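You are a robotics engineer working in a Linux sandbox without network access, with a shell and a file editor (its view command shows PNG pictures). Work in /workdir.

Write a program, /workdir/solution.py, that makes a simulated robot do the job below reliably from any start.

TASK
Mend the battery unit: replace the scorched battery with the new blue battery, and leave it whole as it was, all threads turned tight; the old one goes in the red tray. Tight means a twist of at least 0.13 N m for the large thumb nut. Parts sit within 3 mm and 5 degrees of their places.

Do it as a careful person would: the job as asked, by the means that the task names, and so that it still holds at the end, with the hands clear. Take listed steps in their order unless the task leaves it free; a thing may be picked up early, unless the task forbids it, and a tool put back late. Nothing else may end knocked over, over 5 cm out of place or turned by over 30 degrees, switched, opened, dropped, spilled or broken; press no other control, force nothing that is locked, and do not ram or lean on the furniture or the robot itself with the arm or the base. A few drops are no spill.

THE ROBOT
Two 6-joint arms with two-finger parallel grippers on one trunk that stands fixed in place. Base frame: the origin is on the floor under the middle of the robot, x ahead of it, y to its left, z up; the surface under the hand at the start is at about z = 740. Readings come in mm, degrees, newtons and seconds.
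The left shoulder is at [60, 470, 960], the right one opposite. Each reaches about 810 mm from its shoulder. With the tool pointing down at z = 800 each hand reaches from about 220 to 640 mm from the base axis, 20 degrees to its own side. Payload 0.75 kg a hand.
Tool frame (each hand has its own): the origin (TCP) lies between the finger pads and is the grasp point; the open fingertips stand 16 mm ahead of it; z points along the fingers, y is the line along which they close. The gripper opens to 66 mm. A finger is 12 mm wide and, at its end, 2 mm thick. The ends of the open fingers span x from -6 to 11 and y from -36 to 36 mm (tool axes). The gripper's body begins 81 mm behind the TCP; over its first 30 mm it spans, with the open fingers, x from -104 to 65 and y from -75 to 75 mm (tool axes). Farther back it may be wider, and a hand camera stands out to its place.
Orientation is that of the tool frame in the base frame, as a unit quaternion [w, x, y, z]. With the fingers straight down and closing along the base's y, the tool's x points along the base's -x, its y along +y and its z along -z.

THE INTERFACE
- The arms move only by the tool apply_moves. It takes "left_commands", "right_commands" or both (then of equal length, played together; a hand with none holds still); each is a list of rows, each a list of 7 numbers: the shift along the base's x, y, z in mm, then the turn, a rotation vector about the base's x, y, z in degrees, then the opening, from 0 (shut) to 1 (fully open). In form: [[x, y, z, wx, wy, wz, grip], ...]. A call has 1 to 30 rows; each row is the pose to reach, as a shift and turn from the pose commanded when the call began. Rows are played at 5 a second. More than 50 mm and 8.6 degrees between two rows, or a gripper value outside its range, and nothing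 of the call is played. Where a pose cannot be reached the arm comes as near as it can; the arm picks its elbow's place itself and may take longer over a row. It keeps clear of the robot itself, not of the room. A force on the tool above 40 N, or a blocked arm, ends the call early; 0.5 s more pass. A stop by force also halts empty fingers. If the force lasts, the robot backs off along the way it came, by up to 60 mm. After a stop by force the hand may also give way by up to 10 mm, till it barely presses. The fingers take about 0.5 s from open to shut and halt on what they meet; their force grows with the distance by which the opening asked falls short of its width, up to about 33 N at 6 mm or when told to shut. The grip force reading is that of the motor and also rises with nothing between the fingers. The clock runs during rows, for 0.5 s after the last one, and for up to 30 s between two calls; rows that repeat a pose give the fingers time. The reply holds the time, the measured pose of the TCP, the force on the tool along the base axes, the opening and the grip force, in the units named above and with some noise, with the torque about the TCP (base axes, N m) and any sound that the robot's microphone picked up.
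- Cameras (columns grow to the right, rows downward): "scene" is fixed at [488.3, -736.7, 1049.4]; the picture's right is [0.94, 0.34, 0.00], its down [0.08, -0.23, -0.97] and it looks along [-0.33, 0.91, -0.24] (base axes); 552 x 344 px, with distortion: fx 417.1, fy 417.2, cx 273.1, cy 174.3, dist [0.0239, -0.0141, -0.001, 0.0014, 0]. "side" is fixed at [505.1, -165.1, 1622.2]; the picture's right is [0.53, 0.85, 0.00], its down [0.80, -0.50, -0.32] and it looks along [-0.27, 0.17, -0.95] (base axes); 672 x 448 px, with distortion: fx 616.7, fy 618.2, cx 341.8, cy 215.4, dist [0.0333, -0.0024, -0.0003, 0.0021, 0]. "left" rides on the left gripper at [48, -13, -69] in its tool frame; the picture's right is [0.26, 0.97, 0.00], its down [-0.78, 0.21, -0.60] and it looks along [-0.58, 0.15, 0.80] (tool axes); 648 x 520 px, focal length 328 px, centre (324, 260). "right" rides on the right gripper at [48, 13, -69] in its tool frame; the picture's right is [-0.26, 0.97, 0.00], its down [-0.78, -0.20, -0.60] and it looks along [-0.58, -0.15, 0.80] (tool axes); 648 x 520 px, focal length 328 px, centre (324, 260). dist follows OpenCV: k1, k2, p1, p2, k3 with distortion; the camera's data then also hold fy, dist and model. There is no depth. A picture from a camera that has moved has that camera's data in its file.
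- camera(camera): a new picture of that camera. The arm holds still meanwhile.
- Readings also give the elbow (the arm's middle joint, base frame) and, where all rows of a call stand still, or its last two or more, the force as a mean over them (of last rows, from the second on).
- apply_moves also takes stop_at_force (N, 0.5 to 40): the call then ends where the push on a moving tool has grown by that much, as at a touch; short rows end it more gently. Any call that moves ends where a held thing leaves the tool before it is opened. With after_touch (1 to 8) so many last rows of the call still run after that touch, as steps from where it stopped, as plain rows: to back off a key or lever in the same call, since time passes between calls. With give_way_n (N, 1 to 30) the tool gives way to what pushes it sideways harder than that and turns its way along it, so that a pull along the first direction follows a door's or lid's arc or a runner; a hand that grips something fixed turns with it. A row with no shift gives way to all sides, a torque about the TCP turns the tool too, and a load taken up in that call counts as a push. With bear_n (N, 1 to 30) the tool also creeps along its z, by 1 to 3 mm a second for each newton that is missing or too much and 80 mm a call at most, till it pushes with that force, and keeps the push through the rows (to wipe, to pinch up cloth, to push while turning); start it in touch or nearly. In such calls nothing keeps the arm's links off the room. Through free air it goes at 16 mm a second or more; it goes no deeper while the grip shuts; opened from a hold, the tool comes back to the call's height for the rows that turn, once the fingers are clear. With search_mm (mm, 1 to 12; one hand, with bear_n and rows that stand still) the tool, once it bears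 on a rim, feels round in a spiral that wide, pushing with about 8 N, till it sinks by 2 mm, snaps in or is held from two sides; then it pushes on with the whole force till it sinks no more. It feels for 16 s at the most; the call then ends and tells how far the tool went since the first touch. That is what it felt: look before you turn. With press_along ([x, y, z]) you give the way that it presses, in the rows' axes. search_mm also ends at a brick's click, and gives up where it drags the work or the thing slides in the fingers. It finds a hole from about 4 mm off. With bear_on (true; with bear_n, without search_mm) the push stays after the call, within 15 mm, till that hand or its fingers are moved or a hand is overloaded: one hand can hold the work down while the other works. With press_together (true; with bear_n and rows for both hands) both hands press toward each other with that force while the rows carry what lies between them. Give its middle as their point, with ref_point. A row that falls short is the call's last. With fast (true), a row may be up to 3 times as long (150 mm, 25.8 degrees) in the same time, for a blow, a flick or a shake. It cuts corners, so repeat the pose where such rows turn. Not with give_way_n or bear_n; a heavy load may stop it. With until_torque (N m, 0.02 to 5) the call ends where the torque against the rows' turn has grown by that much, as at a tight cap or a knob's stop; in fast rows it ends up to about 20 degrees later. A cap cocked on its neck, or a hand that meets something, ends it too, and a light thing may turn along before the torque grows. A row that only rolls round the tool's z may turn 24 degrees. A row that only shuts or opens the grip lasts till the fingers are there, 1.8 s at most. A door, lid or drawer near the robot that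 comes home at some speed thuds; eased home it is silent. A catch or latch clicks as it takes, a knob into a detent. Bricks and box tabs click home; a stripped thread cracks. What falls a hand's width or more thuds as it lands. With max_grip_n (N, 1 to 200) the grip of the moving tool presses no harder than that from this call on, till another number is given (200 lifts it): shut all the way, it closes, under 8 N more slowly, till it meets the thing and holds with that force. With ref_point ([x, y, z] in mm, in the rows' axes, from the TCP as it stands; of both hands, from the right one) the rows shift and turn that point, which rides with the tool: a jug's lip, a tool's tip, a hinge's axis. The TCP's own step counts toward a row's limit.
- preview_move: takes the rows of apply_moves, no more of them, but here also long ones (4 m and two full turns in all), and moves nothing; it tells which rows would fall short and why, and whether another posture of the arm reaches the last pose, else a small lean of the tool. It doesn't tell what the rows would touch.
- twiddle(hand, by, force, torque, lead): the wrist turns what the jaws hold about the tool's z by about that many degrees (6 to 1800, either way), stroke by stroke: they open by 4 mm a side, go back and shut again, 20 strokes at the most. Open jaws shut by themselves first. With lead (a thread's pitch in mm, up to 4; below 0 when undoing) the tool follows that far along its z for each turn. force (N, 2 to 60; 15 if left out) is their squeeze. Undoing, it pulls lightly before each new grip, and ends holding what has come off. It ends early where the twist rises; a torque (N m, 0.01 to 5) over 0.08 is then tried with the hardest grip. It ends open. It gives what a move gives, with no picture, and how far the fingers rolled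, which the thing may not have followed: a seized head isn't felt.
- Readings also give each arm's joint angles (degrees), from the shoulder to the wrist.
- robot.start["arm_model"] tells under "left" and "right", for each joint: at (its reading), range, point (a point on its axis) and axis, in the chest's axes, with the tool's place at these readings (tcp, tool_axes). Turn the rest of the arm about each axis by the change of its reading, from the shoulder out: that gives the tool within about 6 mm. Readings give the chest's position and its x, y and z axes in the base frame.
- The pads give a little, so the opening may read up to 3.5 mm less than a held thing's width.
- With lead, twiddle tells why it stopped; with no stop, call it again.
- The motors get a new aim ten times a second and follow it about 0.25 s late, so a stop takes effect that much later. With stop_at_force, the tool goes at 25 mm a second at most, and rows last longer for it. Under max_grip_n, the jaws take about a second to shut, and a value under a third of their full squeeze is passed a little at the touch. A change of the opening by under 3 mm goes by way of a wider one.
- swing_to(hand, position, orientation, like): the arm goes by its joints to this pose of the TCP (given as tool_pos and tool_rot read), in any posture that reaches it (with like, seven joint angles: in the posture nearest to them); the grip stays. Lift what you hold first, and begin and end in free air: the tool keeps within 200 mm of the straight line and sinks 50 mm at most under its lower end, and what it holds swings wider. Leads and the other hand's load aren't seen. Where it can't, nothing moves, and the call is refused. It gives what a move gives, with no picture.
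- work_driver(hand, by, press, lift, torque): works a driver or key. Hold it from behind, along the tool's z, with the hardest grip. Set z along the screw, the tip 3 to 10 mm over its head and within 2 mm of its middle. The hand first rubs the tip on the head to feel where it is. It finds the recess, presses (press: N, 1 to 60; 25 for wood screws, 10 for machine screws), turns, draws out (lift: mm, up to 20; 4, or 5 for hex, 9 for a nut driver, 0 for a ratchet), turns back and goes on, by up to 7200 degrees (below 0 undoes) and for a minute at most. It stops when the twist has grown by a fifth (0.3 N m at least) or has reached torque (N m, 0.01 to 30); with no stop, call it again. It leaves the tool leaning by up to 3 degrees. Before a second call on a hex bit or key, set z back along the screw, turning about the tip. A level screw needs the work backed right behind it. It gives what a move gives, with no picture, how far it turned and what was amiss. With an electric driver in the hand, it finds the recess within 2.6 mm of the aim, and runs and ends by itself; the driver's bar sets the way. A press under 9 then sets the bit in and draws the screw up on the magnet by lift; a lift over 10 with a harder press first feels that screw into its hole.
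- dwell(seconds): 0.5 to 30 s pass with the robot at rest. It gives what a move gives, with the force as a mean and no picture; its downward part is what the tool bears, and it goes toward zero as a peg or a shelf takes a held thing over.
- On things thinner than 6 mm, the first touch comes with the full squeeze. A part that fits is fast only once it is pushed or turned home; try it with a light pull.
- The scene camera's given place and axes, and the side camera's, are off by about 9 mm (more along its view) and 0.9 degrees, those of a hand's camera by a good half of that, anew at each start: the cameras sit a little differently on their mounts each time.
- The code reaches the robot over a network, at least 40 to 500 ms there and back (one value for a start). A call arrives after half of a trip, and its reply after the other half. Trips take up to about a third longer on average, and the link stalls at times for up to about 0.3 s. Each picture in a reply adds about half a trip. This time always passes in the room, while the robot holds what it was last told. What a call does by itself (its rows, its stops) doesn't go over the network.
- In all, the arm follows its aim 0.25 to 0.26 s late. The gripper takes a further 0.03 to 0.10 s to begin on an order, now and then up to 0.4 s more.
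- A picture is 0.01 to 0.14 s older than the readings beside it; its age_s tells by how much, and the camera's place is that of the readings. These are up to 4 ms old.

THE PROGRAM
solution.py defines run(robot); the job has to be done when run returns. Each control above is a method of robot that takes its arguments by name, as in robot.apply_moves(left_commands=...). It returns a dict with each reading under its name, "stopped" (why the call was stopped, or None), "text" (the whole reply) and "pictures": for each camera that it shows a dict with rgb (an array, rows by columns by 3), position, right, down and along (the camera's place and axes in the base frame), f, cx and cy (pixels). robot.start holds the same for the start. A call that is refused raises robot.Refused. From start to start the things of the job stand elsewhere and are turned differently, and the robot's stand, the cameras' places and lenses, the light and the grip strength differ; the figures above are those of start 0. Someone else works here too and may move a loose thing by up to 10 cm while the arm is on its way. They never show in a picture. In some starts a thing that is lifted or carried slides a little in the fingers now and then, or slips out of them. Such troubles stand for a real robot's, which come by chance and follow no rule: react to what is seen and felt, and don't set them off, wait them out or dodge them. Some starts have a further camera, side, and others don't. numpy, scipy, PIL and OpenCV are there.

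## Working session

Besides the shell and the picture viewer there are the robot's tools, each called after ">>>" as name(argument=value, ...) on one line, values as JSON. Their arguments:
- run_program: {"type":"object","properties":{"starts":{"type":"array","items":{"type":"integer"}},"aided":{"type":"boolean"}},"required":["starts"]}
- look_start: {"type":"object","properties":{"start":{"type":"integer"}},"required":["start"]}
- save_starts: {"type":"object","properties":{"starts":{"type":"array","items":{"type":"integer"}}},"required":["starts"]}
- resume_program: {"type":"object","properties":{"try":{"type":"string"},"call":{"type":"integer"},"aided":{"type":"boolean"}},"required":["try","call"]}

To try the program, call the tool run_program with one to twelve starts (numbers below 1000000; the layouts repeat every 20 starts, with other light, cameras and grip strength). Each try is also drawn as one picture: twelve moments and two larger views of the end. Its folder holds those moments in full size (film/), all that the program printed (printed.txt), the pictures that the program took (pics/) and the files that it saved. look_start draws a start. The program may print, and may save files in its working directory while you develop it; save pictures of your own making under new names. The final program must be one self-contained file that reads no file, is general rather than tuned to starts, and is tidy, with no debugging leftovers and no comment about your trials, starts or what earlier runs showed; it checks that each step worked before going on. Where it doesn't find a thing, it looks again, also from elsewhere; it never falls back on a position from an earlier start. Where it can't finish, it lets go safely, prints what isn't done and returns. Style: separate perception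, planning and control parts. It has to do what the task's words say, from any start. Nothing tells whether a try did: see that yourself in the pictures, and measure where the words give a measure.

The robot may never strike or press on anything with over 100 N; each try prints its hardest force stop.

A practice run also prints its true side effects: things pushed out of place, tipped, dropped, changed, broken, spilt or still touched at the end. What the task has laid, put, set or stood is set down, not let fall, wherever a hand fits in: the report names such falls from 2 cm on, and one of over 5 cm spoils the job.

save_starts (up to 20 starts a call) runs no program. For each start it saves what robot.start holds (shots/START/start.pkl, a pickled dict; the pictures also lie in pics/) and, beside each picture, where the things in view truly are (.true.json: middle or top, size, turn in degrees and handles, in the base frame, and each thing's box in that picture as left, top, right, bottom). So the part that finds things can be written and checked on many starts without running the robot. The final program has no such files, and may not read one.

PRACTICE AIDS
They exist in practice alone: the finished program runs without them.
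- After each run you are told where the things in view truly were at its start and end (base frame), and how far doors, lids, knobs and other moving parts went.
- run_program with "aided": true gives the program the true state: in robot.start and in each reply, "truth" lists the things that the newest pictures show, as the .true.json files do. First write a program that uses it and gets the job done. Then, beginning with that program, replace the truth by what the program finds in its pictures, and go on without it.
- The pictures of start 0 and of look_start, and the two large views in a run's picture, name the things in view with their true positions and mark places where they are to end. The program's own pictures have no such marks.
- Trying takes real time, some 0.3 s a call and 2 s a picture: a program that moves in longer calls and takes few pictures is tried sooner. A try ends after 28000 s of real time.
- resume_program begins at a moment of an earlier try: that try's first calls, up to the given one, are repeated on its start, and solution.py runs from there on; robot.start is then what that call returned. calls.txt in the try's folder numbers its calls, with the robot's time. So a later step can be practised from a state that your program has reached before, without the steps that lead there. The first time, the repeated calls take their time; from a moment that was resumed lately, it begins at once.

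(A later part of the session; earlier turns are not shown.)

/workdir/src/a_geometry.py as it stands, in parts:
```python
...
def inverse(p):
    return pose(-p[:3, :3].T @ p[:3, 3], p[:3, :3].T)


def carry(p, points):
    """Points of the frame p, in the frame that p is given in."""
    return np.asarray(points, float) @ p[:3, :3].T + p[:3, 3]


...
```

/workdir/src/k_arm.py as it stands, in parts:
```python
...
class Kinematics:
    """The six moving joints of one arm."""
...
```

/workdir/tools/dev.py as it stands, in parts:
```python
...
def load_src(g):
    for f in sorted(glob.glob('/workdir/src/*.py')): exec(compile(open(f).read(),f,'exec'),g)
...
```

```bash
cd /workdir; cat tools/build.py tools/rec.py tools/dev.py tools/mont.py tools/fingers1.py tools/geo1.py tools/sysid3.py; cat tests/t1.py tests/t2.py; cat shots/0/pics/*side*.true.json 2>/dev/null | head -60; ls shots/0 shots/0/pics
```

```text
"""build.py [test file]: solution.py = src + recorder (+ test);  build.py final: src alone"""
import sys,glob
s=''.join(open(f).read() for f in sorted(glob.glob('/workdir/src/*.py')))
if sys.argv[1:]!=['final']:
    if sys.argv[1:]: s+='\n\n'+open(sys.argv[1]).read()
    s+='''

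_run=run
def run(robot):
    import sys; sys.path.insert(0,'/workdir/tools')
    from rec import Rec
    np.set_printoptions(precision=2,suppress=True,linewidth=200)
    r=Rec(robot)
    try: _run(r)
    finally: r.save()
'''
open('/workdir/solution.py','w').write(s)
import pickle
class Rec:
    """Development wrapper: records every call and reply."""
    def __init__(s, robot):
        s._r=robot; s.start=robot.start; s.Refused=robot.Refused; s.log=[('start',{},robot.start)]
    def __getattr__(s, name):
        f=getattr(s._r,name)
        def call(**k):
            r=f(**k); s.log.append((name,k,r)); return r
        return call
    def save(s):
        import copy
        out=[]
        for n,k,r in s.log:
            r=dict(r)
            if r.get('pictures'): r['pictures']={c:{a:b for a,b in p.items() if a!='rgb'} for c,p in r['pictures'].items()}
            out.append((n,k,r))
        pickle.dump(out,open('log.pkl','wb'))
import sys,glob,json,pickle,os
sys.path.insert(0,'/workdir/tools')
import numpy as np, cv2
np.set_printoptions(precision=2,suppress=True,linewidth=220)
from mont import mont
def load_src(g):
    for f in sorted(glob.glob('/workdir/src/*.py')): exec(compile(open(f).read(),f,'exec'),g)
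def load_run(run):
    """list of (call number, camera name, picture dict, latest readings, truth)"""
    L=pickle.load(open(run+'/log.pkl','rb'))
    F=[f for f in sorted(glob.glob(run+'/pics/*.png'),key=lambda f:int(os.path.basename(f).split('_')[0])) if not os.path.basename(f).startswith('000_')]
    out=[];last=L[0][2];k=0
    for i,(n,kw,r) in enumerate(L):
        if 'left_tool_pos' in r: last=r
        if i and r.get('pictures'):
            for c,p in r['pictures'].items():
                p=dict(p); assert F[k].endswith(c+'.png'),(F[k],c); p['rgb']=cv2.imread(F[k])[...,::-1]; p['file']=F[k]; k+=1
                out.append((i,c,p,last,r.get('truth')))
    return L,out
import sys, cv2, numpy as np
def mont(ims, out, cols=3, scale=1.0):
    ims=[cv2.resize(i,None,fx=scale,fy=scale,interpolation=cv2.INTER_AREA if scale<1 else cv2.INTER_CUBIC) for i in ims]
    h=max(i.shape[0] for i in ims); w=max(i.shape[1] for i in ims)
    rows=(len(ims)+cols-1)//cols
    M=np.zeros((rows*h,cols*w,3),np.uint8)
    for k,i in enumerate(ims): M[k//cols*h:k//cols*h+i.shape[0],k%cols*w:k%cols*w+i.shape[1]]=i
    cv2.imwrite(out,M)
if __name__=='__main__':
    out,cols,scale=sys.argv[1],int(sys.argv[2]),float(sys.argv[3])
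    ims=[]
    for f in sys.argv[4:]:
        i=cv2.imread(f); cv2.putText(i,f.split('/')[-1][:-4],(5,i.shape[0]-10),0,0.7,(0,255,0),2); ims.append(i)
    mont(ims,out,cols,scale)
from dev import *
load_src(globals())
from scipy.optimize import least_squares
NOM={'left':pose((47.7,-12.5,-67.9),turn((-31.2,-23.95,72.45))),'right':pose((47.7,12.5,-70.3),turn((-25.75,-33.35,100.82)))}
D=[]
for s in range(1,20):
    d=pickle.load(open(f'shots/{s}/start.pkl','rb'))
    for h in NOM: D.append(((s,h),View(d['pictures'][h]),d[h+'_finger_gap']))
for s,run in ((0,'runs/004_start0'),(20,'runs/004_start20')):
    L,P=load_run(run)
    for i,c,p,r,t in P:
        if r[c+'_finger_gap']>10: D.append(((s,c),View(p),r[c+'_finger_gap']))
def lines(g,gap):
    xa,xb,t,sa,sb,st,y0,sy=g; out=[]
    for s in (-1,1):
        y=gap/2+y0
        out+=[((xb+sb*2,s*(y+t+st*2),14),(xb+sb*32,s*(y+t+st*32),-16),(1,s*.2,0)),((xa+1,s*y,16),(xb-1,s*y,16),(0,-s,0.3)),((xa-sa*2,s*(y+sy*2),14),(xa-sa*50,s*(y+sy*50),-34),(-1,-s,0))]
    return out
def outline(g,gap):
    P=[line_outline(a,b,o,'dark',spacing=(1 if k%3==1 else 2)) for k,(a,b,o) in enumerate(lines(g,gap))]
    return Outline.joined(P),np.concatenate([[k]*len(p) for k,p in enumerate(P)])
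# seed from hand-read lines of one picture
g=np.array([-4.5,4.5,1,0.3,0.3,0.2,0,0.])
v=[d for d in D if d[0]==(0,'left')][0][1]
obs=[[(220,173),(0,200)],[(220,173),(218,207)],[(218,207),(55,520)],[(452,229),(648,333)],[(452,229),(436,254)],[(436,254),(492,520)]]
def dist(v,M,ln,px):
    a,b=v.project(carry(inverse(M),np.array(ln[:2]))); n=unit(b-a); return (np.array(px)-a)@np.array([n[1],-n[0]])
def res(x):
    M=nudged(NOM['left'],x[8:]); return np.r_[np.concatenate([dist(v,M,l,o) for l,o in zip(lines(x[:8],65.9),obs)]),x[8:11]/3,x[11:]/.4,(x[:8]-g)/[2,2,1,1,1,1,.3,.01]]
x=least_squares(res,np.r_[g,np.zeros(6)]).x; print(x); g=x[:8]
cams=sorted(set(d[0] for d in D)); X={}
def coarse(v,h,gap):
    o,_=outline(g,gap); oc=o.placed(inverse(NOM[h])); px,n=image_normals(v,oc)
    G=np.stack(np.meshgrid(*[np.arange(-12,12.1,1.)]*3),-1).reshape(-1,3)
    P=v.project(oc.points[None]-G[:,None]); im=cv2.GaussianBlur(np.log(v.rgb.max(2)+.1),(0,0),1.5)
    c=np.clip(v.sample(P+3*n,im)-v.sample(P-3*n,im),0,.8)*v.contains(P); s=c.mean(1); k=s.argmax(); return np.r_[G[k],0,0,0]
for c,v,gap in D:
    if c not in X: X[c]=coarse(v,c[1],gap)
for reach in (8,4,3):
    O=[]
    for c,v,gap in D:
        o,k=outline(g,gap); oc=o.placed(inverse(nudged(NOM[c[1]],X[c]))); px,n=image_normals(v,oc)
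        d,w=find_edges(v,px,n,oc.tone,reach); ok=(w>.8)&v.contains(px,reach+2)
        O.append([(px+d[:,None]*n)[ok&(k==j)] for j in range(6)])
    def res(x):
        r=[]
        for (c,v,gap),o in zip(D,O):
            i=8+6*cams.index(c); M=nudged(NOM[c[1]],x[i:i+6])
            r+=[dist(v,M,l,p) for l,p in zip(lines(x[:8],gap),o) if len(p)]
        q=x[8:].reshape(-1,6)
        r=np.concatenate(r); r=np.sign(r)*np.sqrt(2*.25*(np.sqrt(1+r*r/.25)-1))
        return np.r_[r,(q/[4,4,4,.4,.4,.4]).ravel()]
    from scipy.sparse import lil_matrix
    x0=np.r_[g,np.concatenate([X[c] for c in cams])]; n=len(res(x0)); S=lil_matrix((n,len(x0))); row=0
    for (c,v,gap),o in zip(D,O):
        m=sum(len(p) for p in o); i=8+6*cams.index(c); S[row:row+m,:8]=1; S[row:row+m,i:i+6]=1; row+=m
    for j in range(len(x0)-8): S[row+j,8+j]=1
    from scipy.optimize._numdiff import approx_derivative, group_columns
    gr=group_columns(S)
    sol=least_squares(res,x0,jac=lambda x:approx_derivative(res,x,method='2-point',sparsity=(S,gr)).toarray(),max_nfev=12); x=sol.x; g=x[:8]; X={c:x[8+6*i:14+6*i] for i,c in enumerate(cams)}
    print(reach,np.round(g,3).tolist(),np.sqrt(np.mean(sol.fun**2)))
for h in NOM:
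    A=np.array([X[c] for c in cams if c[1]==h]); print(h,A.mean(0),A.std(0),np.abs(A).max(0))
for c in [(0,'left'),(0,'right'),(20,'left'),(20,'right')]: print(c,X[c])
pickle.dump((g,X),open('view/fingers.pkl','wb'))
from dev import *
load_src(globals())
from kin import *
NOM={'left':pose((47.7,-12.5,-67.9),turn((-31.2,-23.95,72.45))),'right':pose((47.7,12.5,-70.3),turn((-25.75,-33.35,100.82)))}
_,X=pickle.load(open('view/fingers.pkl','rb'))
def tool(r,h): return pose(r[h+'_tool_pos'],Rq(r[h+'_tool_rot']).as_matrix())
CASE=level_pose(415,10,740)
def bodies():
    zb=POCKET_FLOOR+BATTERY_HALF[2]
    return [(CASE,case_outline,Solid.box(CASE_HALF).placed(pose((0,0,DECK-CASE_HALF[2])))),
      (CASE@pose((0,POCKET_Y,zb)),lambda e:battery_outline(e,'blue'),Solid.box(BATTERY_HALF)),
      (CASE@pose((0,-POCKET_Y,zb)),lambda e:battery_outline(e,'brown'),Solid.box(BATTERY_HALF)),
      (CASE@pose((0,0,zb+BATTERY_HALF[2]+5)),bar_outline,Solid.box(BAR_HALF)),
      (CASE@pose((0,0,zb+BATTERY_HALF[2]+16)),nut_outline,Solid.disc(NUT_RADIUS,6))]
def scene(cam,M,gap,which=range(5),masks=None):
    eye=cam[:3,3]; B=bodies(); F=[s.placed(cam@inverse(M)) for s in finger_solids(gap)]; out=[]
    for i,(p,f,s) in enumerate(B):
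        if i not in which: continue
        o=f(carry(inverse(p),eye)).placed(p)
        if masks is None or i not in masks:
            seen=np.ones(len(o),bool)
            for s in F+[b[2].placed(b[0]) for j,b in enumerate(B) if j!=i and (j>i or j==0 and i<3)]: seen&=~s.hides(eye,o.points)
            if masks is not None: masks[i]=seen
        else: seen=masks[i]
        out.append(o[seen])
    return Outline.joined(out)
def draw(v,cam,o,sc=2):
    im=cv2.resize(np.clip(v.rgb[...,::-1]*220,0,255).astype(np.uint8),None,fx=sc,fy=sc,interpolation=cv2.INTER_CUBIC)
    for p in v.project(carry(inverse(cam),o.points)): cv2.circle(im,tuple(int(round(x*16)) for x in np.clip((p+.5)*sc-.5,-1e4,1e4)),20,(0,255,0),-1,cv2.LINE_AA,4)
    return im
def centroid_init(v,cam):
    y=(v.rgb@np.array(TONES['yellow']))/(v.rgb.max(2)+.15)>.5
    n,lab,st,ce=cv2.connectedComponentsWithStats(y.astype(np.uint8)); k=1+st[1:,4].argmax()
    r=v.rays(np.argwhere(lab==k)[:,::-1])@cam[:3,:3].T; P=cam[:3,3]+r*((783-cam[2,3])/r[:,2])[:,None]
    (cx,cy),_,_=cv2.minAreaRect(P[:,:2].astype(np.float32))
    return pose((415-cx,10-cy,0))@cam
if __name__=='__main__':
  OUT=[];ims=[]
  for s,run in ((0,'runs/004_start0'),(20,'runs/004_start20')):
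    L,P=load_run(run)
    for i,c,p,r,t in P[5:15]:
        v=View(p); M=nudged(NOM[c],X[(s,c)]); T=tool(r,c); cam=T@M; gap=r[c+'_finger_gap']
        for which,re in (((3,),(16,10,6,4)),(range(5),(8,6,4,3,2))):
            f=align(v,cam,lambda S:scene(inverse(S)@cam,M,gap,which).placed(S),CASE@pose((0,0,40)),[10,10,10,4,4,4],re); cam=inverse(f.shift)@cam
        K=Kin(L[0][2],c); q=K.ik(T[:3,3],T[:3,:3],np.array(r[c+'_joint angles'])[IDX]); Tt=cam@inverse(M); qt=K.ik(Tt[:3,3],Tt[:3,:3],q)
        print(s,i,c,round(f.support,2),f.points,'d',motion(T,Tt),'dq',qt-q,'q',np.round(q)); OUT.append((p,cam,M,gap))
        ims.append(draw(v,cam,scene(cam,M,gap))[:700,200:1100])
  pickle.dump(OUT,open('view/geo.pkl','wb'))
  mont([ims[i] for i in (0,2,6,13)],'view/a.jpg',2)
from dev import *
from kin import *
L=pickle.load(open(sys.argv[1]+'/log.pkl','rb')); S=L[0][2]; h=sys.argv[2]
K=Kin(S,h); p=np.array(S[h+'_tool_pos']); R=Rq(S[h+'_tool_rot']).as_matrix(); c0=q0=K.q0; t0=0
for i,(n,k,r) in enumerate(L[1:]):
    if h+'_tool_pos' not in r: continue
    rows=0
    if n=='apply_moves' and h+'_commands' in k:
        row=np.array(k[h+'_commands'][-1]); p=p+row[:3]; R=Rot.from_rotvec(row[3:6],degrees=True).as_matrix()@R; rows=len(k[h+'_commands'])
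    q=np.array(r[h+'_joint angles'])[IDX]; qc=K.ik(p,R,q)
    if int(sys.argv[3])<=i<int(sys.argv[4]): print(i,rows,'%.1f'%(r['time_s']-t0),'dc',qc-c0,'dq',q-q0,'lead',qc-q,'q3 %.0f'%q[2])
    c0=qc;q0=q;t0=r['time_s']
DOWN=np.diag([-1.,1,-1])
def run(robot):
    rig=Rig(robot); A={h:Arm(rig,h) for h in ('left','right')}
    T={t['name']:t for t in robot.start['truth'] if 'centre' in t}
    c=np.array(T['large thumb nut']['centre'])+(0,0,80)
    h=max(A,key=lambda h:A[h].kinematics.spare_reach(pose(c,DOWN))); a=A[h]; o=A['left' if h=='right' else 'right']
    o.travel(pose((330,330*(1 if h=='right' else -1),1000),DOWN))
    rng=np.random.default_rng(1)
    for i in range(10):
        t=pose(c+rng.normal(size=3)*(4,4,4)+(-8,0,0),turn((0,0,rng.choice([0,0,60])))@DOWN)
        a.travel(raised(t,40)); a.travel(t,10); s=f'{h} {a.kinematics.spare_reach(t):.0f} travel {motion(t,a.tool)}'
        for k in range(8):
            n=len(robot.log); ok=a.settle(t,(.35,.35,1,.5,.5,.3),1)
            if ok: break
            s+=f' {motion(t,a.tool)[:3]}'
        print(s,'=>',k+1,ok,motion(t,a.tool))
        a.travel(raised(t,-12),3); print('      down',motion(raised(t,-12),a.tool))
DOWN=np.diag([-1.,1,-1])
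def run(robot):
    rig=Rig(robot); a=Arm(rig,'left')
    a.travel(pose((360,120,900),DOWN))
    k=a.kinematics; qc=a.joints.copy()
    def step(d,hold=0):
        nonlocal qc
        row=[*motion(k.forward(qc)[0],k.forward(qc+d)[0]).tolist(),1.0]; qc=qc+d; q=a.joints; p=a.read_pose
        rig.call('apply_moves',left_commands=[row]*(1+hold)); print(d,'dq',a.joints-q,'lead',qc-a.joints,'dp',motion(p,a.read_pose)[:3])
    for i in range(5): step(np.zeros(6))
    for j,s,n in ((3,.08,12),(3,-.08,12),(1,.15,12),(1,-.15,18)):
        for i in range(n): step(np.eye(6)[j]*s)
    for i in range(4): step(np.eye(6)[5]*.02,5)
    for i in range(4): step(np.eye(6)[5]*3,5)
{"time_s": 0.0, "things": [{"name": "blue battery", "centre": [415.0, 44.0, 763.0], "size": [37.0, 68.0, 19.0], "yaw": -90.0, "tilt": 0, "foot_top_z": [754.0, 773.0], "box": [414, 265, 461, 317]}, {"name": "blue battery", "centre": [423.0, 148.0, 749.0], "size": [37.0, 68.0, 19.0], "yaw": -24.0, "tilt": 0, "foot_top_z": [740.0, 759.0], "box": [473, 246, 524, 276]}, {"name": "yellow clamp bar", "centre": [415.0, 10.0, 778.0], "size": [148.0, 28.0, 10.0], "yaw": -90.0, "tilt": 0, "foot_top_z": [773.0, 783.0], "box": [368, 265, 469, 339]}, {"name": "large thumb nut", "centre": [415.0, 10.0, 789.0], "size": [24.0, 24.0, 12.0], "yaw": -90.0, "tilt": 0, "foot_top_z": [783.0, 795.0], "box": [410, 290, 430, 309]}, {"name": "scorched battery", "centre": [415.0, -24.0, 763.0], "size": [37.0, 68.0, 19.0], "yaw": -90.0, "tilt": 0, "foot_top_z": [754.0, 773.0], "box": [374, 290, 420, 343]}, {"name": "red tray", "top": [347.0, -196.0, 744.0], "size": [96.0, 116.0], "yaw": -94.0}, {"name": "battery unit case", "centre": [415.0, 10.0, 765.0], "size": [152.0, 100.0, 50.0], "yaw": -90.0, "tilt": 0, "foot_top_z": [740.0, 790.0], "box":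 [353, 247, 483, 365]}, {"name": "insulating tape", "centre": [545.0, 90.0, 749.0], "size": [62.0, 62.0, 19.0], "yaw": -90.0, "tilt": 0, "foot_top_z": [740.0, 759.0], "box": [493, 331, 543, 379]}, {"name": "small screw", "centre": [599.0, 179.0, 756.0], "size": [6.0, 5.0, 11.0], "yaw": 70.0, "tilt": 83, "foot_top_z": [752.0, 760.0], "box": [592, 350, 599, 358]}, {"name": "small screw", "centre": [611.0, 222.0, 756.0], "size": [6.0, 5.0, 11.0], "yaw": -24.0, "tilt": 83, "foot_top_z": [752.0, 760.0], "box": [622, 343, 629, 349]}, {"name": "steel parts dish", "centre": [620.0, 200.0, 761.0], "size": [150.0, 146.0, 42.0], "yaw": -90.0, "tilt": 0, "foot_top_z": [740.0, 782.0], "box": [568, 301, 685, 418]}, {"name": "small screw", "centre": [631.0, 190.0, 756.0], "size": [6.0, 5.0, 11.0], "yaw": 23.0, "tilt": 83, "foot_top_z": [752.0, 760.0], "box": [615, 366, 619, 375]}, {"name": "red tray", "centre": [347.0, -196.0, 753.0], "size": [105.0, 125.0, 26.0], "yaw": -94.0, "tilt": 0, "foot_top_z": [740.0, 766.0], "box": [214, 284, 319, 398]}, {"name": "tester's TEST key", "centre": [574.0, 357.0, 764.0], "handles": [[574.0, 357.0, 765.0]], "moves": "slides", "axis": [0.0, 0.0, -1.0], "now": -0.0, "shut_open": [0.0, 2.0], "box": [681, 267, 692, 277]}, {"name": "cell tester's contact clip", "centre": [565.0, 383.0, 770.0], "handles": [[551.0, 385.0, 774.0]], "moves": "turns", "axis": [0.1, 0.99, 0.0], "pivot": [595.0, 380.0, 766.0], "now": -0.0, "shut_open": [0.0, 100.0], "box": [687, 241, 697, 263]}, {"name": "cell tester", "centre": [595.0, 380.0, 754.0], "size": [81.0, 99.0, 29.0], "yaw": -96.0, "tilt": 0, "foot_top_z": [740.0, 769.0], "box": [660, 241, 697, 318]}]}shots/0:
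pics
start.pkl

shots/0/pics:
000_left.json
000_left.png
000_left.true.json
000_right.json
000_right.png
000_right.true.json
000_scene.json
000_scene.png
000_scene.true.json
000_side.json
000_side.png
000_side.true.json
```

View /workdir/start0/pics/000_side.png

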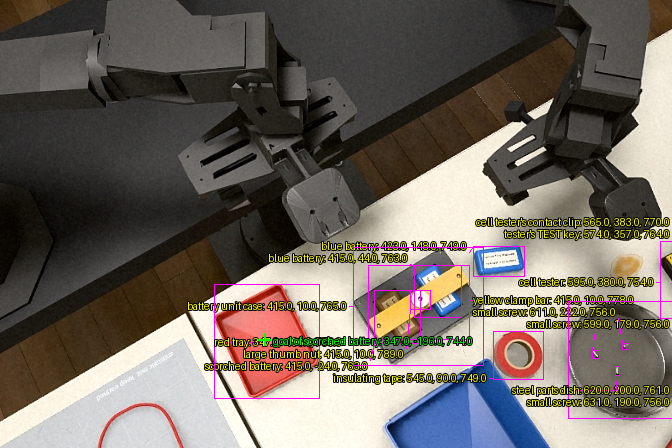

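View /workdir/start0/pics/000_scene.png

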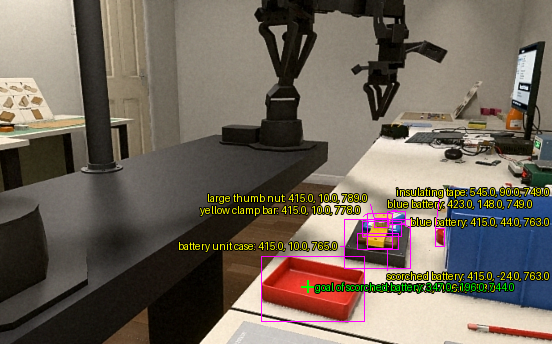

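```bash
cd /workdir; ls runs/004_start0/pics | grep png | tr '\n' ' '; cd runs/004_start0/pics; F=$(ls *.png | grep -v '^000' | sed -n '5,10p'); python3 /workdir/tools/mont.py /workdir/view/a.jpg 3 0.9 $F; cd /workdir; python3 - <<'E'
import pickle
L=pickle.load(open('runs/004_start0/log.pkl','rb'))
print(L[0][2].keys())
print(L[0][2]['text'][:3000])
print(L[1][2]['text'][:1500])
E
```

```text
000_left.png 000_right.png 000_scene.png 000_side.png 003_left.png 006_left.png 008_left.png 010_left.png 013_left.png 018_left.png 020_left.png 023_left.png 025_left.png 028_left.png 035_right.png 037_right.png 040_right.png 042_right.png 045_right.png 053_right.png 055_right.png 057_right.png 059_right.png 062_right.png 066_right.png 068_right.png dict_keys(['stopped', 'text', 'time_s', 'left_tool_pos', 'left_tool_rot', 'left_wrist_force', 'left_ft_torque', 'left_finger_gap', 'left_gripper_force', 'left_joint angles', 'left_elbow', 'right_tool_pos', 'right_tool_rot', 'right_wrist_force', 'right_ft_torque', 'right_finger_gap', 'right_gripper_force', 'right_joint angles', 'right_elbow', 'chest position', 'chest axes', 'truth', 'pictures', 'arm_model'])
time_s: 0.0
left_tool_pos: [386.2, 155.7, 978.8]
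left_tool_rot: [-0.006, 0.003, 1.0, 0.005]
left_wrist_force: [0.3, 0.0, 0.1]
left_ft_torque: [0.03, 0.01, -0.02]
left_finger_gap: 65.9
left_gripper_force: 0.0
left_joint angles: [43.9, 20.2, 0.0, 77.9, 0.1, 82.9, 43.6]
left_elbow: [175.1, 360.0, 1221.0]
right_tool_pos: [270.0, -101.8, 1062.2]
right_tool_rot: [-0.005, -0.002, 1.0, -0.007]
right_wrist_force: [-0.5, 0.4, 0.9]
right_ft_torque: [-0.01, -0.01, -0.02]
right_finger_gap: 65.9
right_gripper_force: 0.1
right_joint angles: [60.3, 13.5, 0.0, 71.9, 0.0, 95.6, 60.0]
right_elbow: [123.0, -358.8, 1238.0]
chest position: [-0.0, 0.1, 960.0]
chest axes: [[1.0, 0.0, 0.0], [0.0, 1.0, 0.0], [0.0, 0.0, 1.0]]
time_s: 2.9
left_tool_pos: [342.6, 271.7, 848.1]
left_tool_rot: [-0.002, -0.171, 0.985, 0.005]
left_wrist_force: [8.4, -5.9, -2.6]
left_ft_torque: [0.18, 0.26, -0.03]
left_finger_gap: 65.9
left_gripper_force: 0.0
left_joint angles: [35.2, 11.6, 0.0, 118.8, -0.3, 50.2, 55.0]
left_elbow: [156.9, 401.9, 1241.9]
right_tool_pos: [413.6, -320.6, 995.0]
right_tool_rot: [0.003, 0.001, 1.0, 0.005]
right_wrist_force: [0.4, 0.9, 4.1]
right_ft_torque: [-0.15, 0.18, 0.03]
right_finger_gap: 65.9
right_gripper_force: 0.1
right_joint angles: [22.7, 5.5, 0.0, 95.7, 0.4, 78.4, 22.6]
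right_elbow: [141.2, -436.0, 1253.0]
left joints allow a turn about the tool's z of: [230.0, -120.0]
right joints allow a turn about the tool's z of: [150.0, -190.0]
chest position: [-0.0, 0.1, 960.0]
chest axes: [[1.0, 0.0, 0.0], [0.0, 1.0, 0.0], [0.0, 0.0, 1.0]]
```

View /workdir/view/a.jpg

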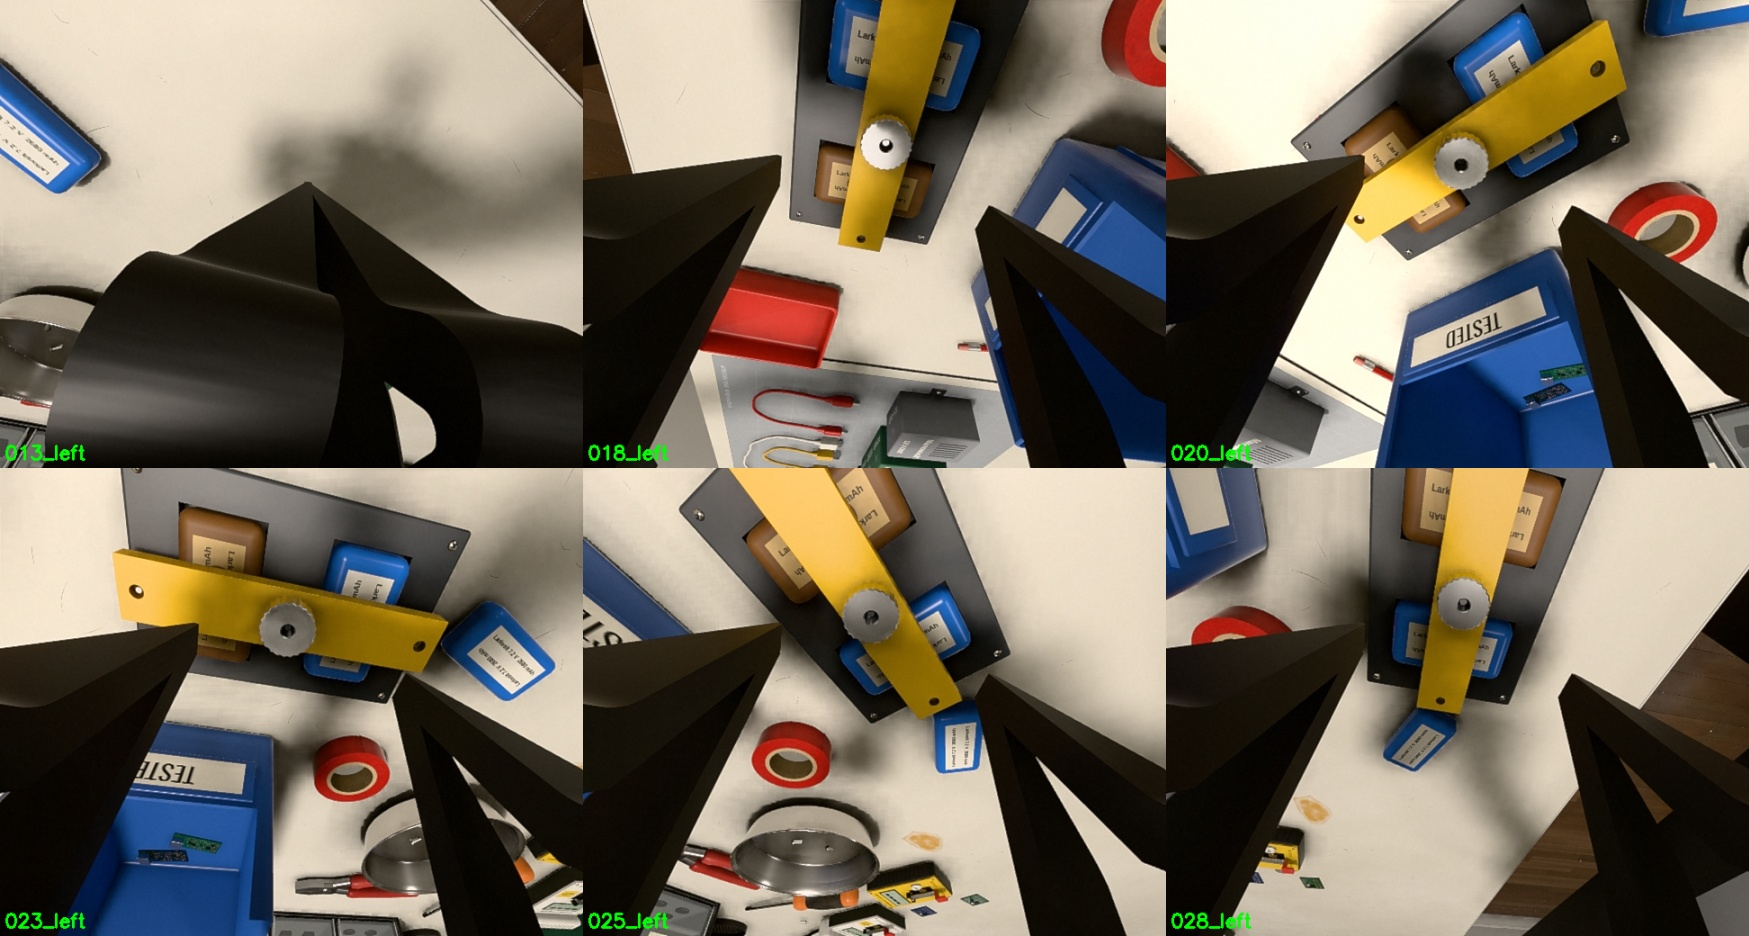

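```bash
cd /workdir; cat runs/006_start5/printed.txt | head -75 | cut -c1-170; python3 - <<'E'
import sys; sys.path.insert(0,'tools')
from dev import *
load_src(globals())
S=pickle.load(open('shots/0/start.pkl','rb'))
for h in ('left','right'):
    k=Kinematics(S,h); print(k.points,k.axes,k.tool,k.limits,k.span,k.hand_length, carry(inverse(k.tool),k.points[3:]))
E
```

```text
[0. 0. 0. 0. 0. 0.] dq [ 0.   0.1  0.   0.  -0.1  0. ] lead [ 0.  -0.1  0.   0.   0.1  0. ] dp [ 0.1 -0.2  0. ]
[0. 0. 0. 0. 0. 0.] dq [0. 0. 0. 0. 0. 0.] lead [ 0.  -0.1  0.   0.   0.1  0. ] dp [ 0.1 -0.1  0.1]
[0. 0. 0. 0. 0. 0.] dq [ 0.   0.  -0.1  0.   0.   0. ] lead [ 0.  -0.1  0.1  0.   0.1  0. ] dp [ 0.  -0.2  0. ]
[0. 0. 0. 0. 0. 0.] dq [0. 0. 0. 0. 0. 0.] lead [ 0.  -0.1  0.1  0.   0.1  0. ] dp [ 0.2 -0.2  0.2]
[0. 0. 0. 0. 0. 0.] dq [0. 0. 0. 0. 0. 0.] lead [ 0.  -0.1  0.1  0.   0.1  0. ] dp [ 0.1 -0.2  0. ]
[0.   0.   0.   0.08 0.   0.  ] dq [0. 0. 0. 0. 0. 0.] lead [ 0.   -0.1   0.1   0.08  0.1   0.  ] dp [ 0.  -0.1  0. ]
[0.   0.   0.   0.08 0.   0.  ] dq [0.1 0.  0.  0.  0.  0.1] lead [-0.1  -0.1   0.1   0.16  0.1  -0.1 ] dp [-0.6 -0.6 -0.3]
[0.   0.   0.   0.08 0.   0.  ] dq [ 0.1  0.1 -0.1  0.  -0.1  0.1] lead [-0.2  -0.2   0.2   0.24  0.2  -0.2 ] dp [-0.1 -0.9 -0.1]
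[0.   0.   0.   0.08 0.   0.  ] dq [ 0.   0.   0.   0.  -0.1  0. ] lead [-0.2  -0.2   0.2   0.32  0.3  -0.2 ] dp [ 0.   0.  -0.1]
[0.   0.   0.   0.08 0.   0.  ] dq [0.1 0.  0.  0.  0.  0.6] lead [-0.3 -0.2  0.2  0.4  0.3 -0.8] dp [-0.4 -0.7 -0.2]
[0.   0.   0.   0.08 0.   0.  ] dq [0.  0.  0.1 0.  0.  0. ] lead [-0.3  -0.2   0.1   0.48  0.3  -0.8 ] dp [-0.1  0.  -0.2]
[0.   0.   0.   0.08 0.   0.  ] dq [ 0.   0.   0.   0.4 -0.1  0. ] lead [-0.3  -0.2   0.1   0.16  0.4  -0.8 ] dp [-1.1 -0.9  0.2]
[0.   0.   0.   0.08 0.   0.  ] dq [0.  0.  0.  0.1 0.  0. ] lead [-0.3  -0.2   0.1   0.14  0.4  -0.8 ] dp [ 0.  -0.1 -0.1]
[0.   0.   0.   0.08 0.   0.  ] dq [ 0.   0.   0.   0.  -0.1  0. ] lead [-0.3  -0.2   0.1   0.22  0.5  -0.8 ] dp [-0.1  0.1 -0.2]
[0.   0.   0.   0.08 0.   0.  ] dq [0. 0. 0. 0. 0. 0.] lead [-0.3 -0.2  0.1  0.3  0.5 -0.8] dp [ 0.   0.  -0.1]
[0.   0.   0.   0.08 0.   0.  ] dq [0. 0. 0. 0. 0. 0.] lead [-0.3  -0.2   0.1   0.38  0.5  -0.8 ] dp [ 0.   0.  -0.1]
[0.   0.   0.   0.08 0.   0.  ] dq [0. 0. 0. 0. 0. 0.] lead [-0.3  -0.2   0.1   0.46  0.5  -0.8 ] dp [ 0.1 -0.2 -0.2]
[-0.   -0.   -0.   -0.08 -0.   -0.  ] dq [0.  0.1 0.  0.  0.  0. ] lead [-0.3  -0.3   0.1   0.38  0.5  -0.8 ] dp [ 0.1 -0.2 -0.1]
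[-0.   -0.   -0.   -0.08 -0.   -0.  ] dq [ 0.   0.   0.   0.   0.  -0.1] lead [-0.3 -0.3  0.1  0.3  0.5 -0.7] dp [ 0.   0.  -0.1]
[-0.   -0.   -0.   -0.08 -0.   -0.  ] dq [ 0.   0.   0.1  0.  -0.2  0. ] lead [-0.3  -0.3   0.    0.22  0.7  -0.7 ] dp [-0.4  0.2 -0.8]
[-0.   -0.   -0.   -0.08 -0.   -0.  ] dq [0. 0. 0. 0. 0. 0.] lead [-0.3  -0.3   0.    0.14  0.7  -0.7 ] dp [-0.1  0.1 -0.2]
[-0.   -0.   -0.   -0.08 -0.   -0.  ] dq [ 0.   0.   0.1  0.   0.  -0.1] lead [-0.3  -0.3  -0.1   0.06  0.7  -0.6 ] dp [ 0.   0.  -0.1]
[-0.   -0.   -0.   -0.08 -0.   -0.  ] dq [0. 0. 0. 0. 0. 0.] lead [-0.3  -0.3  -0.1  -0.02  0.7  -0.6 ] dp [ 0.   0.  -0.1]
[-0.   -0.   -0.   -0.08 -0.   -0.  ] dq [0. 0. 0. 0. 0. 0.] lead [-0.3 -0.3 -0.1 -0.1  0.7 -0.6] dp [ 0.   0.1 -0.1]
[-0.   -0.   -0.   -0.08 -0.   -0.  ] dq [ 0.   0.   0.  -0.3  0.   0.1] lead [-0.3  -0.3  -0.1   0.12  0.7  -0.7 ] dp [1.  0.7 0.1]
[-0.   -0.   -0.   -0.08 -0.   -0.  ] dq [0. 0. 0. 0. 0. 0.] lead [-0.3  -0.3  -0.1   0.04  0.7  -0.7 ] dp [0. 0. 0.]
[-0.   -0.   -0.   -0.08 -0.   -0.  ] dq [0. 0. 0. 0. 0. 0.] lead [-0.3  -0.3  -0.1  -0.04  0.7  -0.7 ] dp [ 0.   0.  -0.1]
[-0.   -0.   -0.   -0.08 -0.   -0.  ] dq [0. 0. 0. 0. 0. 0.] lead [-0.3  -0.3  -0.1  -0.12  0.7  -0.7 ] dp [0. 0. 0.]
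[-0.   -0.   -0.   -0.08 -0.   -0.  ] dq [0. 0. 0. 0. 0. 0.] lead [-0.3 -0.3 -0.1 -0.2  0.7 -0.7] dp [0. 0. 0.]
[0.   0.15 0.   0.   0.   0.  ] dq [ 0.   0.   0.1 -0.1 -0.1  0. ] lead [-0.3  -0.15 -0.2  -0.1   0.8  -0.7 ] dp [-0.3  0.1 -0.5]
[0.   0.15 0.   0.   0.   0.  ] dq [ 0.   0.   0.  -0.3  0.3  0.1] lead [-0.3  0.  -0.2  0.2  0.5 -0.8] dp [ 0.3  1.5 -0.1]
[0.   0.15 0.   0.   0.   0.  ] dq [0. 0. 0. 0. 0. 0.] lead [-0.3   0.15 -0.2   0.2   0.5  -0.8 ] dp [ 0.  -0.1  0. ]
[0.   0.15 0.   0.   0.   0.  ] dq [0.  0.2 0.  0.  0.1 0. ] lead [-0.3  0.1 -0.2  0.2  0.4 -0.8] dp [-0.2  0.5 -1.6]
[0.   0.15 0.   0.   0.   0.  ] dq [ 0.   0.2 -0.1  0.   0.   0. ] lead [-0.3   0.05 -0.1   0.2   0.4  -0.8 ] dp [-0.4  0.1 -1.2]
[0.   0.15 0.   0.   0.   0.  ] dq [0.  0.1 0.  0.  0.  0. ] lead [-0.3  0.1 -0.1  0.2  0.4 -0.8] dp [ 0.3  0.  -0.6]
[0.   0.15 0.   0.   0.   0.  ] dq [ 0.   0.5 -0.1  0.   0.   0. ] lead [-0.3  -0.25  0.    0.2   0.4  -0.8 ] dp [-0.3  0.2 -3.6]
[0.   0.15 0.   0.   0.   0.  ] dq [0.  0.  0.  0.  0.1 0. ] lead [-0.3 -0.1  0.   0.2  0.3 -0.8] dp [ 0.   0.  -0.2]
[0.   0.15 0.   0.   0.   0.  ] dq [ 0.   0.1  0.   0.  -0.2  0. ] lead [-0.3  -0.05  0.    0.2   0.5  -0.8 ] dp [ 0.7 -0.7 -0.1]
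[0.   0.15 0.   0.   0.   0.  ] dq [0.  0.1 0.  0.  0.  0. ] lead [-0.3 -0.   0.   0.2  0.5 -0.8] dp [-0.2  0.1 -1. ]
[0.   0.15 0.   0.   0.   0.  ] dq [0.  0.1 0.  0.  0.  0. ] lead [-0.3   0.05  0.    0.2   0.5  -0.8 ] dp [-0.1  0.4 -1. ]
[0.   0.15 0.   0.   0.   0.  ] dq [0.  0.3 0.  0.  0.  0. ] lead [-0.3 -0.1  0.   0.2  0.5 -0.8] dp [-0.3  0.4 -2. ]
[-0.   -0.15 -0.   -0.   -0.   -0.  ] dq [0.  0.  0.  0.  0.1 0. ] lead [-0.3  -0.25  0.    0.2   0.4  -0.8 ] dp [-0.2  0.2 -0.1]
[-0.   -0.15 -0.   -0.   -0.   -0.  ] dq [ 0.   0.  -0.1  0.   0.3  0. ] lead [-0.3 -0.4  0.1  0.2  0.1 -0.8] dp [-0.6  0.3  0.1]
[-0.   -0.15 -0.   -0.   -0.   -0.  ] dq [ 0.   0.   0.   0.  -0.1  0. ] lead [-0.3  -0.55  0.1   0.2   0.2  -0.8 ] dp [ 0.2 -0.4  0. ]
[-0.   -0.15 -0.   -0.   -0.   -0.  ] dq [0. 0. 0. 0. 0. 0.] lead [-0.3 -0.7  0.1  0.2  0.2 -0.8] dp [0.  0.  0.1]
[-0.   -0.15 -0.   -0.   -0.   -0.  ] dq [ 0.   0.  -0.1  0.   0.1  0. ] lead [-0.3  -0.85  0.2   0.2   0.1  -0.8 ] dp [-0.1  0.   0.4]
[-0.   -0.15 -0.   -0.   -0.   -0.  ] dq [ 0.   0.   0.   0.  -0.1  0. ] lead [-0.3 -1.   0.2  0.2  0.2 -0.8] dp [ 0.4 -0.3  0.1]
[-0.   -0.15 -0.   -0.   -0.   -0.  ] dq [0. 0. 0. 0. 0. 0.] lead [-0.3  -1.15  0.2   0.2   0.2  -0.8 ] dp [ 0.  -0.1  0.1]
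[-0.   -0.15 -0.   -0.   -0.   -0.  ] dq [0. 0. 0. 0. 0. 0.] lead [-0.3 -1.3  0.2  0.2  0.2 -0.8] dp [0.  0.  0.2]
[-0.   -0.15 -0.   -0.   -0.   -0.  ] dq [ 0.  -0.1  0.   0.   0.   0. ] lead [-0.3  -1.35  0.2   0.2   0.2  -0.8 ] dp [0.  0.  0.2]
[-0.   -0.15 -0.   -0.   -0.   -0.  ] dq [0.  0.  0.  0.  0.1 0. ] lead [-0.3 -1.5  0.2  0.2  0.1 -0.8] dp [-0.1  0.1  0.2]
[-0.   -0.15 -0.   -0.   -0.   -0.  ] dq [ 0.  -0.1  0.   0.  -0.3  0. ] lead [-0.3  -1.55  0.2   0.2   0.4  -0.8 ] dp [ 0.9 -0.8  0.6]
[-0.   -0.15 -0.   -0.   -0.   -0.  ] dq [0.  0.  0.  0.  0.2 0. ] lead [-0.3 -1.7  0.2  0.2  0.2 -0.8] dp [-0.3  0.4  0.3]
[-0.   -0.15 -0.   -0.   -0.   -0.  ] dq [ 0.  -0.1 -0.1  0.   0.   0. ] lead [-0.3  -1.75  0.3   0.2   0.2  -0.8 ] dp [-0.2 -0.2  1. ]
[-0.   -0.15 -0.   -0.   -0.   -0.  ] dq [ 0.  -0.2  0.   0.   0.   0. ] lead [-0.3 -1.7  0.3  0.2  0.2 -0.8] dp [ 0.3 -0.4  1.4]
[-0.   -0.15 -0.   -0.   -0.   -0.  ] dq [ 0.  -0.1  0.   0.   0.   0. ] lead [-0.3  -1.75  0.3   0.2   0.2  -0.8 ] dp [0.1 0.2 0.8]
[-0.   -0.15 -0.   -0.   -0.   -0.  ] dq [ 0.  -0.2  0.   0.   0.   0. ] lead [-0.3 -1.7  0.3  0.2  0.2 -0.8] dp [-0.1 -0.4  1.9]
[-0.   -0.15 -0.   -0.   -0.   -0.  ] dq [ 0.  -0.2  0.   0.   0.   0. ] lead [-0.3  -1.65  0.3   0.2   0.2  -0.8 ] dp [0.3 0.  1.4]
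[-0.   -0.15 -0.   -0.   -0.   -0.  ] dq [ 0.  -0.3  0.1  0.  -0.2  0. ] lead [-0.3 -1.5  0.2  0.2  0.4 -0.8] dp [ 0.4 -0.4  2.2]
[0.   0.   0.   0.   0.   0.02] dq [ 0.  -0.1  0.1  0.   0.   0. ] lead [-0.3  -1.4   0.1   0.2   0.4  -0.78] dp [-0.1  0.1  0.3]
[0.   0.   0.   0.   0.   0.02] dq [0. 0. 0. 0. 0. 0.] lead [-0.3  -1.4   0.1   0.2   0.4  -0.76] dp [-0.2 -0.2  0.4]
[0.   0.   0.   0.   0.   0.02] dq [ 0.  -0.1  0.   0.   0.   0. ] lead [-0.3  -1.3   0.1   0.2   0.4  -0.74] dp [0.  0.  0.4]
[0.   0.   0.   0.   0.   0.02] dq [0. 0. 0. 0. 0. 0.] lead [-0.3  -1.3   0.1   0.2   0.4  -0.72] dp [0.2 0.  0.3]
[0. 0. 0. 0. 0. 3.] dq [ 0.  -0.1  0.   0.   0.   2.9] lead [-0.3  -1.2   0.1   0.2   0.4  -0.62] dp [0.  0.  0.3]
[0. 0. 0. 0. 0. 3.] dq [0.  0.  0.  0.  0.  2.7] lead [-0.3  -1.2   0.1   0.2   0.4  -0.32] dp [0.1 0.1 0.3]
[0. 0. 0. 0. 0. 3.] dq [ 0.  -0.1  0.   0.   0.   3.1] lead [-0.3  -1.1   0.1   0.2   0.4  -0.42] dp [0.  0.  0.3]
[0. 0. 0. 0. 0. 3.] dq [0.1 0.  0.  0.  0.2 3. ] lead [-0.4  -1.1   0.1   0.2   0.2  -0.42] dp [-0.4  0.4  0.4]
[[  60.   470.1  912. ]
 [  60.   470.1  960. ]
 [ 174.8  359.7 1221.1]
 [ 317.5  222.4 1193. ]
 [ 388.8  153.7 1178.9]
 [ 387.4  154.8 1074.1]] [[ 0.    0.   -1.  ]
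 [ 0.69  0.72  0.  ]
 [ 0.69  0.72  0.  ]
 [-0.71  0.69  0.14]
 [ 0.69  0.72 -0.  ]
 [ 0.01 -0.01  1.  ]] [[ -1.     0.01  -0.01 386.1 ]
 [  0.     1.     0.01 155.8 ]
 [  0.01   0.01  -1.   979.2 ]
 [  0.     0.     0.     1.  ]] [[-175.  175.]
 [-104.   70.]
 [   2.  178.]
 [-175.  175.]
 [-105.  126.]
 [-175.  175.]] 605.8651665429076 199.72929179266623 [[  71.7    68.43 -212.2 ]
 [  -0.11   -0.06 -199.73]
 [  -0.07   -0.03  -94.91]]
[[  60.  -469.9  911.9]
 [  60.  -469.9  960. ]
 [ 123.4 -358.8 1237.8]
 [ 222.2 -185.6 1253.9]
 [ 271.6  -99.  1262. ]
 [ 270.6 -100.5 1157.3]] [[ 0.    0.    1.  ]
 [-0.87  0.5   0.  ]
 [-0.87  0.5   0.  ]
 [ 0.49  0.87  0.08]
 [-0.87  0.5   0.  ]
 [-0.01 -0.01 -1.  ]] [[  -1.     -0.     -0.01  269.9 ]
 [  -0.      1.     -0.01 -101.8 ]
 [   0.01   -0.01   -1.   1062.3 ]
 [   0.      0.      0.      1.  ]] [[-175.  175.]
 [-104.   70.]
 [   2.  178.]
 [-175.  175.]
 [-105.  126.]
 [-175.  175.]] 605.9107773890228 199.72686349111885 [[  49.61  -86.28 -190.01]
 [  -0.07   -0.01 -199.73]
 [   0.08   -0.04  -95.01]]
```

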